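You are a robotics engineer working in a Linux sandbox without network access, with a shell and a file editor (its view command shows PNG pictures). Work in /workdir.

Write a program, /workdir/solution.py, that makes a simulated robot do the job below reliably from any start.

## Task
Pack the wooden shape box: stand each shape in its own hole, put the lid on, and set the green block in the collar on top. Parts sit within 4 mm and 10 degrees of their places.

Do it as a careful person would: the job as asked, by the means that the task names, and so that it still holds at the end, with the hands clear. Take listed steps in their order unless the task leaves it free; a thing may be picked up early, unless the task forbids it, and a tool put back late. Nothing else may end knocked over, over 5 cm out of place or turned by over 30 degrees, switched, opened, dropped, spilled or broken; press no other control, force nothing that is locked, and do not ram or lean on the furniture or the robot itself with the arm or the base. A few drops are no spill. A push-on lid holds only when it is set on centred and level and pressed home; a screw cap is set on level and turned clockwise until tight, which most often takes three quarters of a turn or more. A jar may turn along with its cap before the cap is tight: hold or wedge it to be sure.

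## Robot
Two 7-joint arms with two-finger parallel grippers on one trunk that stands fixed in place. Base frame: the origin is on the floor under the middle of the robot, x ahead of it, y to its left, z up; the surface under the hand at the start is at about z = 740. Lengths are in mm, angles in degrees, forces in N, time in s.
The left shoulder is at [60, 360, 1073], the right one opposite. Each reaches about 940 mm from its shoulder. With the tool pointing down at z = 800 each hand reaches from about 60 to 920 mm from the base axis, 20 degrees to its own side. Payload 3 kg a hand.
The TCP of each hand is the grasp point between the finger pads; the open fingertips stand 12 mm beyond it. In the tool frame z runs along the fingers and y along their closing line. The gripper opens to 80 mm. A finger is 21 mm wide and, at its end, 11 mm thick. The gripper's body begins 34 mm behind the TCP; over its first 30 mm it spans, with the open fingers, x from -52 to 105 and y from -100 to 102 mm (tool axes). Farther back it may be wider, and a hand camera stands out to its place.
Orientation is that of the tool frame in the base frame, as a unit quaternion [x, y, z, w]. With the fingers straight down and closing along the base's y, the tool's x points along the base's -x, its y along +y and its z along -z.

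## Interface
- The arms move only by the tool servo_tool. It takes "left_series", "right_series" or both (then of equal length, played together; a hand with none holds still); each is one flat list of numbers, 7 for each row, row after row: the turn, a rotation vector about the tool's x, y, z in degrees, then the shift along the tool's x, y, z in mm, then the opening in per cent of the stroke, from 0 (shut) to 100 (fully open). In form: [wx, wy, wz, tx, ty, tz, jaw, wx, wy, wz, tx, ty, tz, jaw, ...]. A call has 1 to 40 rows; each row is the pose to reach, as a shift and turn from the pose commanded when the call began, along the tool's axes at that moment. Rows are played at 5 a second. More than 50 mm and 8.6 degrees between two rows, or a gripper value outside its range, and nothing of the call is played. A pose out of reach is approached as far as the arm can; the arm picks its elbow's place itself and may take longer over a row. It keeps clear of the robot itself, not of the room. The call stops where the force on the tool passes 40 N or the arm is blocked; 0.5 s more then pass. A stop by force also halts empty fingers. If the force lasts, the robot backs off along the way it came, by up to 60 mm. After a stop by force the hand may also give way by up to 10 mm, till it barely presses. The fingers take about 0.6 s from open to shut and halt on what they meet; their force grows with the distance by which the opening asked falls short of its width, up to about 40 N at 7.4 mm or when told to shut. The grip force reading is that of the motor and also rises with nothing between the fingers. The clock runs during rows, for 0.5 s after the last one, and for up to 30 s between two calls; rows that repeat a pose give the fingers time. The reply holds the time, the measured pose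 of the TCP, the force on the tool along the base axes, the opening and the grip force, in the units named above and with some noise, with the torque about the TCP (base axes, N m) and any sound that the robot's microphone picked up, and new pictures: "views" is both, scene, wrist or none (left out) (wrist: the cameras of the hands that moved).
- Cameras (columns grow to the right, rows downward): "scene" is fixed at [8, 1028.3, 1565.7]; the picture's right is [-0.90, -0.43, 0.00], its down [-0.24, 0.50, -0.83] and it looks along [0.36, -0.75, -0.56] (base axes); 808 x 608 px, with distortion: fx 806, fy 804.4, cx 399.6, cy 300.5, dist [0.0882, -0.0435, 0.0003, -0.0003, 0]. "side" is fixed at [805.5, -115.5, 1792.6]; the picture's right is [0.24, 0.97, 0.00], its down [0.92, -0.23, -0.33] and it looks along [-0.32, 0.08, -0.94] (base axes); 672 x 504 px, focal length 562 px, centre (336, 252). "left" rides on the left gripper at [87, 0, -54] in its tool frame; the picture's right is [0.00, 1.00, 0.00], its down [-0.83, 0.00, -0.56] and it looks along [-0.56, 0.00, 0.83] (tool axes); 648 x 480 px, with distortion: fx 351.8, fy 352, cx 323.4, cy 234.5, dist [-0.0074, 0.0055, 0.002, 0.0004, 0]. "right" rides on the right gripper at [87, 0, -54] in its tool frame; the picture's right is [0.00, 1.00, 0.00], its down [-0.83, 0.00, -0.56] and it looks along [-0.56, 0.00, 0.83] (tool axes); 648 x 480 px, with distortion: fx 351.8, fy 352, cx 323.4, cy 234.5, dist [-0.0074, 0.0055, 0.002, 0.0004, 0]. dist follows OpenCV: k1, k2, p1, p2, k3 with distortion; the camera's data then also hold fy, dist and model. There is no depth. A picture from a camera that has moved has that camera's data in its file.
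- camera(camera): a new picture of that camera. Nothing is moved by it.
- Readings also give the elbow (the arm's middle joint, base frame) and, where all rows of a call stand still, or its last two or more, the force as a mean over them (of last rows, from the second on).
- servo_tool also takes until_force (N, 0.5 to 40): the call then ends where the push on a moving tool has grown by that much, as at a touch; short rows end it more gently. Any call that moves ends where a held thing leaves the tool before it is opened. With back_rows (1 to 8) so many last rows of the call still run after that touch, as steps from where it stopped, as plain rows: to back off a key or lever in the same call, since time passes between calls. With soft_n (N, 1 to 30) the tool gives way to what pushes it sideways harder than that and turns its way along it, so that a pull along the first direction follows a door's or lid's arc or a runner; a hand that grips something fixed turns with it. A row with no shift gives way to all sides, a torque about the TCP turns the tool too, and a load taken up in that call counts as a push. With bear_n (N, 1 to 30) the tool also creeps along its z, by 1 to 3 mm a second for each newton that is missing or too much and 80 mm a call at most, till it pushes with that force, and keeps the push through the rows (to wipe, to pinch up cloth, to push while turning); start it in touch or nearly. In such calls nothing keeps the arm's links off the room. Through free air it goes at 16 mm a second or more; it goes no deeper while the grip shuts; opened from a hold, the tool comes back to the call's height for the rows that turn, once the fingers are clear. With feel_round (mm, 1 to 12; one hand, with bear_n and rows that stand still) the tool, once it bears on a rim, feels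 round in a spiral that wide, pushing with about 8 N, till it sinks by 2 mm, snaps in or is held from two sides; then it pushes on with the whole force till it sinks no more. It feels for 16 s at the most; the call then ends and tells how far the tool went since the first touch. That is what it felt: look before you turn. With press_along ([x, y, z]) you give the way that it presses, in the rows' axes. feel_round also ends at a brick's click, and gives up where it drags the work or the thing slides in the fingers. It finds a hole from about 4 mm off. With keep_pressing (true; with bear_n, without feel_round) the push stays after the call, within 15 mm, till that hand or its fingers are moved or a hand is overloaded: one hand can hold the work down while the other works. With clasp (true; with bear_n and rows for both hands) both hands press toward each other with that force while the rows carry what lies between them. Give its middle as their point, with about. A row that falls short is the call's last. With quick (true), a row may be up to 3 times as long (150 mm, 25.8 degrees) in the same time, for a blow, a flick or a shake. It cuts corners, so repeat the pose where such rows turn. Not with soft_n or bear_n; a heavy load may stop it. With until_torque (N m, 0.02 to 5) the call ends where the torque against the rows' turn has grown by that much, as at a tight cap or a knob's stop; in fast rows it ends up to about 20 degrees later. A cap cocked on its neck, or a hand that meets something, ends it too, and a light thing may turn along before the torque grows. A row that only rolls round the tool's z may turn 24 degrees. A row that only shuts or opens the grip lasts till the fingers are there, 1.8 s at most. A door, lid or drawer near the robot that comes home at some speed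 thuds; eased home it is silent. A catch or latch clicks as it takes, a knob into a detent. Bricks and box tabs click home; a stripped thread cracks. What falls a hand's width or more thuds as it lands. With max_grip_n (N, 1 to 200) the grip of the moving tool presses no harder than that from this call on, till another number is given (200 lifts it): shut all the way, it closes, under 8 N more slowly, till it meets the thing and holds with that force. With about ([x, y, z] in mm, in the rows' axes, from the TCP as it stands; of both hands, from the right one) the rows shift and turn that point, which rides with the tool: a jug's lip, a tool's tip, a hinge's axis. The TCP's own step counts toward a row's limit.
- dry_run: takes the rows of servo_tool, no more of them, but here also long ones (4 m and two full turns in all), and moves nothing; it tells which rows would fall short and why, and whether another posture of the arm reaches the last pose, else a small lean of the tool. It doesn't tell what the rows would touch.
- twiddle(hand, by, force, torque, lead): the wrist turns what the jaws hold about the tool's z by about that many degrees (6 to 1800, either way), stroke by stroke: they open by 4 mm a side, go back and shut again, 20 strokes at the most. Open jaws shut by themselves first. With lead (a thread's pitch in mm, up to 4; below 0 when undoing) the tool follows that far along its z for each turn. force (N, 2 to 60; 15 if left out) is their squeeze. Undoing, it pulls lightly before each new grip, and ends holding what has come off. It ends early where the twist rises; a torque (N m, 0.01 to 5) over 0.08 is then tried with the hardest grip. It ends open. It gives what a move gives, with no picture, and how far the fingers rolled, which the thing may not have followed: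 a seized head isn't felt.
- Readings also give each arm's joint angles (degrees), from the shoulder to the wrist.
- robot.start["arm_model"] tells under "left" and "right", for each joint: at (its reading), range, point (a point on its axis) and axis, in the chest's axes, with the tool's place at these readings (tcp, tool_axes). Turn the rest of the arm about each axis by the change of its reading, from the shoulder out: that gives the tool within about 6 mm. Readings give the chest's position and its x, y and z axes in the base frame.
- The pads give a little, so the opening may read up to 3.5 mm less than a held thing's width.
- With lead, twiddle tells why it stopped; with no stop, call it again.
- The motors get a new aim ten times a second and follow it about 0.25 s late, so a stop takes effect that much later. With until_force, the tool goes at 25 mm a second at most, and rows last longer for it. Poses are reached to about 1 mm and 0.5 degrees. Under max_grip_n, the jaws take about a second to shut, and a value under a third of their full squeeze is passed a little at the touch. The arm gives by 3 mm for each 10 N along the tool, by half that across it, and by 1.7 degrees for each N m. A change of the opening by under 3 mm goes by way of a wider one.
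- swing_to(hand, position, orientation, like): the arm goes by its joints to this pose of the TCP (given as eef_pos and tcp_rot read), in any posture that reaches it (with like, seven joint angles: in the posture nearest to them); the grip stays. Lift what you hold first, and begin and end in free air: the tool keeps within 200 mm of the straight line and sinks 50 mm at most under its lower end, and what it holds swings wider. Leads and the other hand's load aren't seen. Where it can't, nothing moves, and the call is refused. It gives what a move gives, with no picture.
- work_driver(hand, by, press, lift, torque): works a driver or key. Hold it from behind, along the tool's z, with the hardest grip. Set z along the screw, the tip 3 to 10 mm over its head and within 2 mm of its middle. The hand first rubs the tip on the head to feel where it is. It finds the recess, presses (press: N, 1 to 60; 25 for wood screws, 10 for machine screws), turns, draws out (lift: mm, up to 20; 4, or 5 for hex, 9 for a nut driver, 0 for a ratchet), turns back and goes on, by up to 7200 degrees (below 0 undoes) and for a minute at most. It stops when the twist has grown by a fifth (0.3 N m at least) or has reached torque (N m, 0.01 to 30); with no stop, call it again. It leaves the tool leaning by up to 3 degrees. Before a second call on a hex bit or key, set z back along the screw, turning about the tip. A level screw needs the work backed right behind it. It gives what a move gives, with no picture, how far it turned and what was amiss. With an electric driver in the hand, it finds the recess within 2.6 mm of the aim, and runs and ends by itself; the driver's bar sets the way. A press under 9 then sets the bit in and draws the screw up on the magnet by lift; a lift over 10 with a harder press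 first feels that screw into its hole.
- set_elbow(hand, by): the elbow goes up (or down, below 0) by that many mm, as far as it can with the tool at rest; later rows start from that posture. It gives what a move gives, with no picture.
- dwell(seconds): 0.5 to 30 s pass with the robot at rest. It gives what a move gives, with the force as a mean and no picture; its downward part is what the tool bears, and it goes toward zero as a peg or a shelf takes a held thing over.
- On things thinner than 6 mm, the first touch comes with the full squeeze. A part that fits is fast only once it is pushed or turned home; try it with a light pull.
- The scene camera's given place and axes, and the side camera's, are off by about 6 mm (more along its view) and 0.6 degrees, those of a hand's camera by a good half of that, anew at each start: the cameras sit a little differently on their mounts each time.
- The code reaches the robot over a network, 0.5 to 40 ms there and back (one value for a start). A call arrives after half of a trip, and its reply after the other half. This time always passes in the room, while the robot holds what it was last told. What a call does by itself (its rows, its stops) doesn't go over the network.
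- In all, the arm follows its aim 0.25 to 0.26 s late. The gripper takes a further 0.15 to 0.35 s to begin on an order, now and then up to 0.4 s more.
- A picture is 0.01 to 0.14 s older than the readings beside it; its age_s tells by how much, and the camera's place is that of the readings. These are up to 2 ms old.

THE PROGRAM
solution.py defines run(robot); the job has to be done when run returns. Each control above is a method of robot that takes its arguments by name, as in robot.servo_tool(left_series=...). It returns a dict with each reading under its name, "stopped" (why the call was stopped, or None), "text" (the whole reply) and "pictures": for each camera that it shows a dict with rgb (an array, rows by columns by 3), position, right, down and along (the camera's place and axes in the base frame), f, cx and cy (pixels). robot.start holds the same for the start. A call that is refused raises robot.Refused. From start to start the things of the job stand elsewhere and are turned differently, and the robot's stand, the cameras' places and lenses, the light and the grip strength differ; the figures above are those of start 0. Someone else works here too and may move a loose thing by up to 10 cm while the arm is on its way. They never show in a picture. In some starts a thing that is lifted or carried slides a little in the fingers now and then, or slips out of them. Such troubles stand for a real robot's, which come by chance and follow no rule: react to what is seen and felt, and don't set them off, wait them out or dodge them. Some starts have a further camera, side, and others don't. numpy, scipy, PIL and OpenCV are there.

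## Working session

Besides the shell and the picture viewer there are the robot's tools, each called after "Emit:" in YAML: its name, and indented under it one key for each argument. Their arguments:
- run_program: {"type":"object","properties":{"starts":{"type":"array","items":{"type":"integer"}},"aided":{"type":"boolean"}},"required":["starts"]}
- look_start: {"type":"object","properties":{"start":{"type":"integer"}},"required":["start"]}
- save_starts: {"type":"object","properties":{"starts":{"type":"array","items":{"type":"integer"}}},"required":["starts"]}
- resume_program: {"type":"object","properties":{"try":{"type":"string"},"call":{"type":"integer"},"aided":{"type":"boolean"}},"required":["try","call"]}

Start 0 reads:
clock: 0.0
left_eef_pos: [526.7, 136.9, 1026.7]
left_tcp_rot: [0.0, 1.0, 0.0, 0.0]
left_contact_force: [-0.2, -0.6, 0.1]
left_torque: [0.0, 0.03, -0.01]
left_grip_width: 80.2
left_grip_force: 0.0
left_joint angles: [20.3, -2.3, 5.2, 128.1, 0.3, 54.1, 25.4]
left_elbow: [123.1, 327.5, 1392.6]
right_eef_pos: [477.3, -321.4, 994.9]
right_tcp_rot: [0.0, 1.0, 0.0, 0.0]
right_contact_force: [-0.2, -0.2, -0.5]
right_torque: [-0.01, -0.04, 0.01]
right_grip_width: 80.0
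right_grip_force: 0.0
right_joint angles: [0.6, -16.2, 4.7, 148.5, 1.8, 47.7, 3.9]
right_elbow: [51.0, -351.2, 1399.5]
chest position: [-0.0, 0.0, 1073.0]
chest axes: [[1.0, 0.0004, 0.0], [-0.0004, 1.0, 0.0], [0.0, 0.0, 1.0]]
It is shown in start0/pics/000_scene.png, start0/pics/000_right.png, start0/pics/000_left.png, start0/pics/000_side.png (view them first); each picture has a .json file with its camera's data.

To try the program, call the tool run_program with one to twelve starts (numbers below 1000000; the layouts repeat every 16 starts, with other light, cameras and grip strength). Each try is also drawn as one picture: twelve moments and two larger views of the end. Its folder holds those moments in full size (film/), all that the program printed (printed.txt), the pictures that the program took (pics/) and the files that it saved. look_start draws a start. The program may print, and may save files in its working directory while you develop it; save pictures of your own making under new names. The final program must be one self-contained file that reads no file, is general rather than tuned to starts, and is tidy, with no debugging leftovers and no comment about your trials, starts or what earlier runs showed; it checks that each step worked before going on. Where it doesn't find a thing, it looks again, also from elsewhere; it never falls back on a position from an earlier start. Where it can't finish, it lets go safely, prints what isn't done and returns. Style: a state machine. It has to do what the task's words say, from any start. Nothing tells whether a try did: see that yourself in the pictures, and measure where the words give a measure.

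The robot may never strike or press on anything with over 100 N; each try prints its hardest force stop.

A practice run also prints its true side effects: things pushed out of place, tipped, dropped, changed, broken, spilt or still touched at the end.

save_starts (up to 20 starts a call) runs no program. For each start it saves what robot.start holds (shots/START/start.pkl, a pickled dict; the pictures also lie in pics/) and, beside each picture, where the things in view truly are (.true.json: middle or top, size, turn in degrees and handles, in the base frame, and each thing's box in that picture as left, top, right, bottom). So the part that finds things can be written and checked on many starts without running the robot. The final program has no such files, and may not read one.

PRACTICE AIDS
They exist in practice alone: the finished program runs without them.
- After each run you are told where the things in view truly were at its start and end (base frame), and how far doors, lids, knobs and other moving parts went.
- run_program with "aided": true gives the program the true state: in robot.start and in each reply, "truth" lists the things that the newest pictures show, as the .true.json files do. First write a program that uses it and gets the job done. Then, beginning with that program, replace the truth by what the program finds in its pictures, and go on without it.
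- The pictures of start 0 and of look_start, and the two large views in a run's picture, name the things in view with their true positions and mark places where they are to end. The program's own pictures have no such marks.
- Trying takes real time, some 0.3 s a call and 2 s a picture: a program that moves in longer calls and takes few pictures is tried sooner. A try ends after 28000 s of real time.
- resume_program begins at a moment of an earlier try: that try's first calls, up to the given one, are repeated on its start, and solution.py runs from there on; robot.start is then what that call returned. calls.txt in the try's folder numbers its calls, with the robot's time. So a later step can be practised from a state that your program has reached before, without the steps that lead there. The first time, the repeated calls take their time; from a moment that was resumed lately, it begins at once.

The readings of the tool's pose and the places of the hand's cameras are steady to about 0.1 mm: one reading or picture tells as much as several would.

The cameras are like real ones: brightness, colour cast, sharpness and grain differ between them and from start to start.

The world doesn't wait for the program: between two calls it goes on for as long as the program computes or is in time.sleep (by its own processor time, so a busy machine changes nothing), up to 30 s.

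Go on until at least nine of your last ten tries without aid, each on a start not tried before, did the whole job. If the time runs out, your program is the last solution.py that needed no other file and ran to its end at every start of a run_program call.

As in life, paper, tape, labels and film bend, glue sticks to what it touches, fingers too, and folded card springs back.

```bash
cd /workdir; ls -laR . | head -50; cat start0/pics/*.json; nproc; python3 -V
```

```text
.:
total 16
drwxr-xr-x  4 agent agent 4096 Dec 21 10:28 .
drwxr-xr-x 22 root  root  4096 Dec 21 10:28 ..
drwxr-xr-x  2 agent agent 4096 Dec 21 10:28 pics
drwxr-xr-x  3 agent agent 4096 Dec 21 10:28 start0

./pics:
total 8
drwxr-xr-x 2 agent agent 4096 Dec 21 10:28 .
drwxr-xr-x 4 agent agent 4096 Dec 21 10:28 ..

./start0:
total 12
drwxr-xr-x 3 agent agent 4096 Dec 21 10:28 .
drwxr-xr-x 4 agent agent 4096 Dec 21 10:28 ..
drwxr-xr-x 2 agent agent 4096 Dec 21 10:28 pics

./start0/pics:
total 1752
drwxr-xr-x 2 agent agent   4096 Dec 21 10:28 .
drwxr-xr-x 3 agent agent   4096 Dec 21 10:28 ..
-rw-r--r-- 1 agent agent    270 Jan  1  1970 000_left.json
-rw-r--r-- 1 agent agent 361341 Jan  1  1970 000_left.png
-rw-r--r-- 1 agent agent    267 Jan  1  1970 000_right.json
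-rw-r--r-- 1 agent agent 357481 Jan  1  1970 000_right.png
-rw-r--r-- 1 agent agent    274 Jan  1  1970 000_scene.json
-rw-r--r-- 1 agent agent 579628 Jan  1  1970 000_scene.png
-rw-r--r-- 1 agent agent    195 Jan  1  1970 000_side.json
-rw-r--r-- 1 agent agent 459005 Jan  1  1970 000_side.png
{"position": [440.1, 137.2, 1080.4], "right": [-0.0007, 1.0, 0.0002], "down": [0.8266, 0.0005, 0.5629], "along": [0.5629, 0.0006, -0.8266], "f": 351.8, "cx": 323.4, "cy": 234.5, "fy": 352.0, "dist": [-0.0074, 0.0055, 0.002, 0.0004, 0], "model": "radial", "age_s": 0.052}{"position": [391.1, -322.6, 1048.0], "right": [-0.0003, 1.0, -0.0], "down": [0.827, 0.0002, 0.5622], "along": [0.5622, 0.0003, -0.827], "f": 351.8, "cx": 323.4, "cy": 234.5, "fy": 352.0, "dist": [-0.0074, 0.0055, 0.002, 0.0004, 0], "model": "radial", "age_s": 0.041}{"position": [8.0, 1028.3, 1565.7], "right": [-0.9037, -0.4282, 0.0], "down": [-0.239, 0.5044, -0.8297], "along": [0.3553, -0.7498, -0.5582], "f": 806.0, "cx": 399.6, "cy": 300.5, "fy": 804.4, "dist": [0.0882, -0.0435, 0.0003, -0.0003, 0], "model": "radial", "age_s": 0.021}{"position": [805.5, -115.5, 1792.6], "right": [0.2408, 0.9706, 0.0], "down": [0.9156, -0.2272, -0.3318], "along": [-0.322, 0.0799, -0.9434], "f": 562.1, "cx": 336.0, "cy": 252.0, "age_s": 0.033}2
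Python 3.13.15
```

View /workdir/start0/pics/000_scene.png

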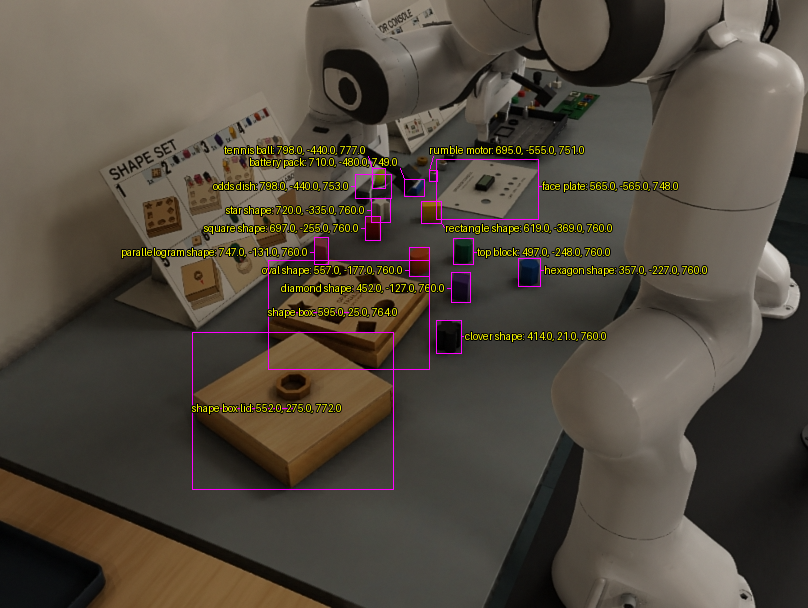

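View /workdir/start0/pics/000_right.png

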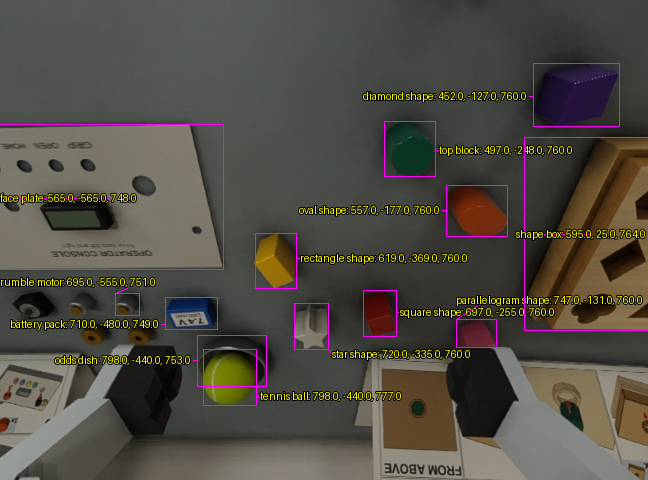

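View /workdir/start0/pics/000_left.png

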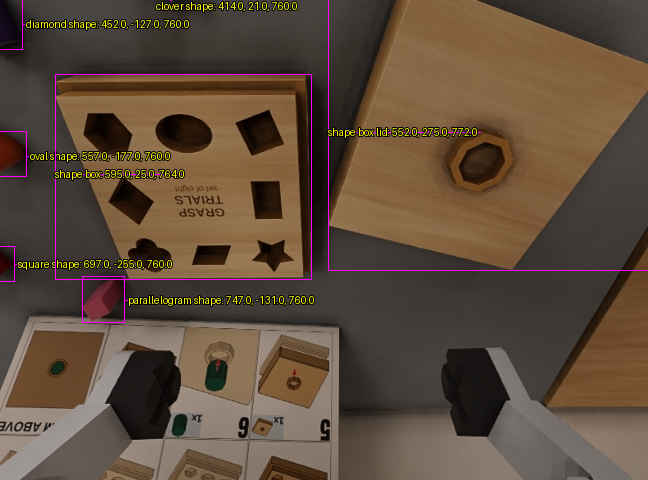

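View /workdir/start0/pics/000_side.png

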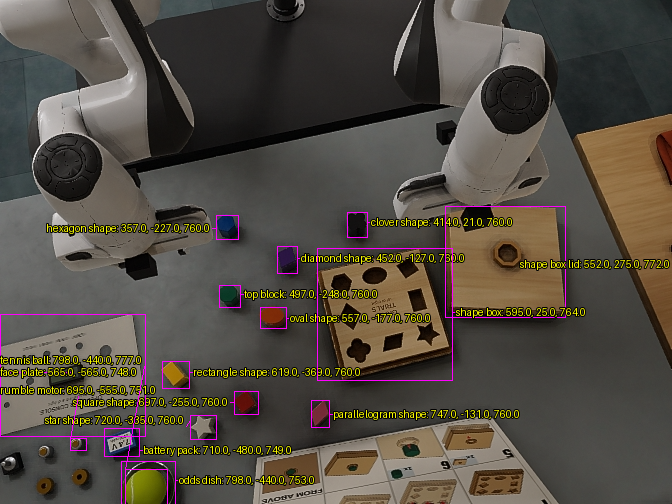

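Emit:
save_starts:
  starts: [0,1,2,3,4,5,6,7,8,9,10,11,12,13,14,15]

```text
shots/0: start.pkl, pics/000_scene.true.json, pics/000_right.true.json, pics/000_left.true.json, pics/000_side.true.json
shots/1: start.pkl, pics/000_scene.true.json, pics/000_right.true.json, pics/000_left.true.json, pics/000_side.true.json
shots/2: start.pkl, pics/000_scene.true.json, pics/000_right.true.json, pics/000_left.true.json, pics/000_side.true.json
shots/3: start.pkl, pics/000_scene.true.json, pics/000_right.true.json, pics/000_left.true.json, pics/000_side.true.json
shots/4: start.pkl, pics/000_scene.true.json, pics/000_right.true.json, pics/000_left.true.json, pics/000_side.true.json
shots/5: start.pkl, pics/000_scene.true.json, pics/000_right.true.json, pics/000_left.true.json, pics/000_side.true.json
shots/6: start.pkl, pics/000_scene.true.json, pics/000_right.true.json, pics/000_left.true.json, pics/000_side.true.json
shots/7: start.pkl, pics/000_scene.true.json, pics/000_right.true.json, pics/000_left.true.json, pics/000_side.true.json
shots/8: start.pkl, pics/000_scene.true.json, pics/000_right.true.json, pics/000_left.true.json, pics/000_side.true.json
shots/9: start.pkl, pics/000_scene.true.json, pics/000_right.true.json, pics/000_left.true.json, pics/000_side.true.json
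shots/10: start.pkl, pics/000_scene.true.json, pics/000_right.true.json, pics/000_left.true.json, pics/000_side.true.json
shots/11: start.pkl, pics/000_scene.true.json, pics/000_right.true.json, pics/000_left.true.json, pics/000_side.true.json
shots/12: start.pkl, pics/000_scene.true.json, pics/000_right.true.json, pics/000_left.true.json, pics/000_side.true.json
shots/13: start.pkl, pics/000_scene.true.json, pics/000_right.true.json, pics/000_left.true.json, pics/000_side.true.json
shots/14: start.pkl, pics/000_scene.true.json, pics/000_right.true.json, pics/000_left.true.json, pics/000_side.true.json
shots/15: start.pkl, pics/000_scene.true.json, pics/000_right.true.json, pics/000_left.true.json, pics/000_side.true.json
```

```bash
cd /workdir; ls shots/*/pics | head -30; cat shots/0/pics/000_side.true.json; python3 -c "
import pickle
d=pickle.load(open('shots/0/start.pkl','rb'))
for k,v in d.items():
    if k=='pictures':
        for c,p in v.items(): print(c,{a:(b if a!='rgb' else b.shape) for a,b in p.items()})
    else: print(k,repr(v))
"; pip list 2>/dev/null
```

```text
shots/0/pics:
000_left.json
000_left.png
000_left.true.json
000_right.json
000_right.png
000_right.true.json
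000_scene.json
000_scene.png
000_scene.true.json
000_side.json
000_side.png
000_side.true.json

shots/1/pics:
000_left.json
000_left.png
000_left.true.json
000_right.json
000_right.png
000_right.true.json
000_scene.json
000_scene.png
000_scene.true.json
000_side.json
000_side.png
000_side.true.json

shots/10/pics:
000_left.json
{"time_s": 0.0, "things": [{"name": "square shape", "centre": [697.0, -255.0, 760.0], "size": [28.0, 28.0, 40.0], "yaw": -159.0, "tilt": 0, "foot_top_z": [740.0, 780.0], "box": [234, 391, 258, 414]}, {"name": "oval shape", "centre": [557.0, -177.0, 760.0], "size": [31.0, 45.0, 40.0], "yaw": 165.0, "tilt": 0, "foot_top_z": [740.0, 780.0], "box": [260, 307, 286, 328]}, {"name": "hexagon shape", "centre": [357.0, -227.0, 760.0], "size": [38.0, 33.0, 40.0], "yaw": -118.0, "tilt": 0, "foot_top_z": [740.0, 780.0], "box": [216, 215, 238, 239]}, {"name": "rectangle shape", "centre": [619.0, -369.0, 760.0], "size": [24.0, 38.0, 40.0], "yaw": 118.0, "tilt": 0, "foot_top_z": [740.0, 780.0], "box": [162, 361, 189, 388]}, {"name": "diamond shape", "centre": [452.0, -127.0, 760.0], "size": [49.0, 40.0, 40.0], "yaw": 143.0, "tilt": 0, "foot_top_z": [740.0, 780.0], "box": [277, 246, 297, 273]}, {"name": "star shape", "centre": [720.0, -335.0, 760.0], "size": [41.0, 39.0, 40.0], "yaw": 172.0, "tilt": 0, "foot_top_z": [740.0, 780.0], "box": [190, 415, 216, 439]}, {"name": "parallelogram shape", "centre": [747.0, -131.0, 760.0], "size": [42.0, 23.0, 40.0], "yaw": -62.0, "tilt": 0, "foot_top_z": [740.0, 780.0], "box": [311, 400, 329, 427]}, {"name": "clover shape", "centre": [414.0, 21.0, 760.0], "size": [36.0, 36.0, 40.0], "yaw": -5.0, "tilt": 0, "foot_top_z": [740.0, 780.0], "box": [347, 212, 367, 237]}, {"name": "shape box lid", "centre": [552.0, 275.0, 772.0], "size":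 [206.0, 206.0, 65.0], "yaw": -106.0, "tilt": 0, "foot_top_z": [740.0, 805.0], "box": [445, 206, 565, 317]}, {"name": "top block", "centre": [497.0, -248.0, 760.0], "size": [33.0, 33.0, 40.0], "yaw": -58.0, "tilt": 0, "foot_top_z": [740.0, 780.0], "box": [219, 285, 240, 307]}, {"name": "shape box", "centre": [595.0, 25.0, 764.0], "size": [206.0, 206.0, 48.0], "yaw": -90.0, "tilt": 0, "foot_top_z": [740.0, 788.0], "box": [317, 248, 452, 380]}, {"name": "face plate", "centre": [565.0, -565.0, 748.0], "size": [260.0, 160.0, 17.0], "yaw": -89.0, "tilt": 0, "foot_top_z": [740.0, 757.0], "box": [0, 314, 145, 436]}, {"name": "battery pack", "centre": [710.0, -480.0, 749.0], "size": [50.0, 32.0, 19.0], "yaw": -84.0, "tilt": 0, "foot_top_z": [740.0, 759.0], "box": [104, 428, 139, 456]}, {"name": "rumble motor", "centre": [695.0, -555.0, 751.0], "size": [20.0, 20.0, 22.0], "yaw": -90.0, "tilt": 0, "foot_top_z": [740.0, 761.0], "box": [70, 438, 86, 450]}, {"name": "tennis ball", "centre": [798.0, -440.0, 777.0], "size": [66.0, 66.0, 66.0], "yaw": 78.0, "tilt": 0, "foot_top_z": [744.0, 810.0], "box": [125, 469, 167, 504]}, {"name": "odds dish", "centre": [798.0, -440.0, 753.0], "size": [90.0, 88.0, 27.0], "yaw": 78.0, "tilt": 0, "foot_top_z": [740.0, 767.0], "box": [121, 461, 175, 504]}]}stopped None
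text 'clock: 0.0\nleft_eef_pos: [526.7, 136.9, 1026.7]\nleft_tcp_rot: [0.0, 1.0, 0.0, 0.0]\nleft_contact_force: [-0.2, -0.6, 0.1]\nleft_torque: [0.0, 0.03, -0.01]\nleft_grip_width: 80.2\nleft_grip_force: 0.0\nleft_joint angles: [20.3, -2.3, 5.2, 128.1, 0.3, 54.1, 25.4]\nleft_elbow: [123.1, 327.5, 1392.6]\nright_eef_pos: [477.3, -321.4, 994.9]\nright_tcp_rot: [0.0, 1.0, 0.0, 0.0]\nright_contact_force: [-0.2, -0.2, -0.5]\nright_torque: [-0.01, -0.04, 0.01]\nright_grip_width: 80.0\nright_grip_force: 0.0\nright_joint angles: [0.6, -16.2, 4.7, 148.5, 1.8, 47.7, 3.9]\nright_elbow: [51.0, -351.2, 1399.5]\nchest position: [-0.0, 0.0, 1073.0]\nchest axes: [[1.0, 0.0004, 0.0], [-0.0004, 1.0, 0.0], [0.0, 0.0, 1.0]]'
clock 0.0
left_eef_pos [526.7, 136.9, 1026.7]
left_tcp_rot [0.0, 1.0, 0.0, 0.0]
left_contact_force [-0.2, -0.6, 0.1]
left_torque [0.0, 0.03, -0.01]
left_grip_width 80.2
left_grip_force 0.0
left_joint angles [20.3, -2.3, 5.2, 128.1, 0.3, 54.1, 25.4]
left_elbow [123.1, 327.5, 1392.6]
right_eef_pos [477.3, -321.4, 994.9]
right_tcp_rot [0.0, 1.0, 0.0, 0.0]
right_contact_force [-0.2, -0.2, -0.5]
right_torque [-0.01, -0.04, 0.01]
right_grip_width 80.0
right_grip_force 0.0
right_joint angles [0.6, -16.2, 4.7, 148.5, 1.8, 47.7, 3.9]
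right_elbow [51.0, -351.2, 1399.5]
chest position [-0.0, 0.0, 1073.0]
chest axes [[1.0, 0.0004, 0.0], [-0.0004, 1.0, 0.0], [0.0, 0.0, 1.0]]
scene {'position': array([   8. , 1028.3, 1565.7]), 'right': array([-0.9037, -0.4282,  0.    ]), 'down': array([-0.239 ,  0.5044, -0.8297]), 'along': array([ 0.3553, -0.7498, -0.5582]), 'f': 806.0, 'cx': 399.6, 'cy': 300.5, 'fy': 804.4, 'dist': array([ 0.0882, -0.0435,  0.0003, -0.0003,  0.    ]), 'model': 'radial', 'age_s': 0.021, 'rgb': (608, 808, 3)}
right {'position': array([ 391.1, -322.6, 1048. ]), 'right': array([-3.e-04,  1.e+00, -0.e+00]), 'down': array([8.270e-01, 2.000e-04, 5.622e-01]), 'along': array([ 5.622e-01,  3.000e-04, -8.270e-01]), 'f': 351.8, 'cx': 323.4, 'cy': 234.5, 'fy': 352.0, 'dist': array([-0.0074,  0.0055,  0.002 ,  0.0004,  0.    ]), 'model': 'radial', 'age_s': 0.041, 'rgb': (480, 648, 3)}
left {'position': array([ 440.1,  137.2, 1080.4]), 'right': array([-7.e-04,  1.e+00,  2.e-04]), 'down': array([8.266e-01, 5.000e-04, 5.629e-01]), 'along': array([ 5.629e-01,  6.000e-04, -8.266e-01]), 'f': 351.8, 'cx': 323.4, 'cy': 234.5, 'fy': 352.0, 'dist': array([-0.0074,  0.0055,  0.002 ,  0.0004,  0.    ]), 'model': 'radial', 'age_s': 0.052, 'rgb': (480, 648, 3)}
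side {'position': array([ 805.5, -115.5, 1792.6]), 'right': array([0.2408, 0.9706, 0.    ]), 'down': array([ 0.9156, -0.2272, -0.3318]), 'along': array([-0.322 ,  0.0799, -0.9434]), 'f': 562.1, 'cx': 336.0, 'cy': 252.0, 'age_s': 0.033, 'rgb': (504, 672, 3)}
arm_model {'left': {'at': [20.34, -2.28, 5.2, 128.15, 0.25, 54.12, 25.4], 'range': [[-164.0, 164.0], [-99.0, 99.0], [-164.0, 164.0], [6.0, 174.0], [-164.0, 164.0], [-33.0, 179.0], [-209.0, 119.0]], 'point': [[60.0, 360.0, 0.0], [60.0, 360.0, 0.0], [48.2, 364.4, 315.8], [122.6, 328.8, 319.0], [447.2, 174.4, 160.8], [447.2, 174.4, 160.8], [526.7, 136.7, 53.8]], 'axis': [[0.0, 0.0, -1.0], [0.3475, 0.9377, 0.0], [0.0373, -0.0138, -0.9992], [0.431, 0.9023, 0.0036], [-0.732, 0.3473, 0.5861], [0.4287, 0.9034, 0.0], [-0.0001, 0.0, 1.0]], 'slides': [False, False, False, False, False, False, False], 'tcp': [526.7, 136.7, -46.2], 'tool_axes': [[-1.0, -0.0003, -0.0001], [-0.0003, 1.0, 0.0], [0.0001, 0.0, -1.0]]}, 'right': {'at': [0.58, -16.18, 4.7, 148.46, 1.77, 47.69, 3.88], 'range': [[-164.0, 164.0], [-99.0, 99.0], [-164.0, 164.0], [6.0, 174.0], [-164.0, 164.0], [-33.0, 179.0], [-209.0, 119.0]], 'point': [[60.0, -360.0, 0.0], [60.0, -360.0, 0.0], [-28.1, -360.9, 303.5], [50.8, -353.3, 326.4], [389.3, -327.7, 128.8], [389.3, -327.7, 128.8], [477.1, -321.7, 21.8]], 'axis': [[0.0, 0.0, 1.0], [-0.0101, 0.9999, 0.0], [-0.2786, -0.0028, 0.9604], [-0.0888, 0.9958, -0.0228], [0.7377, 0.0503, -0.6733], [-0.0681, 0.9977, 0.0], [-0.0002, -0.0001, -1.0]], 'slides': [False, False, False, False, False, False, False], 'tcp': [477.1, -321.7, -78.2], 'tool_axes': [[-1.0, -0.0003, 0.0002], [-0.0003, 1.0, -0.0001], [-0.0002, -0.0001, -1.0]]}}
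```

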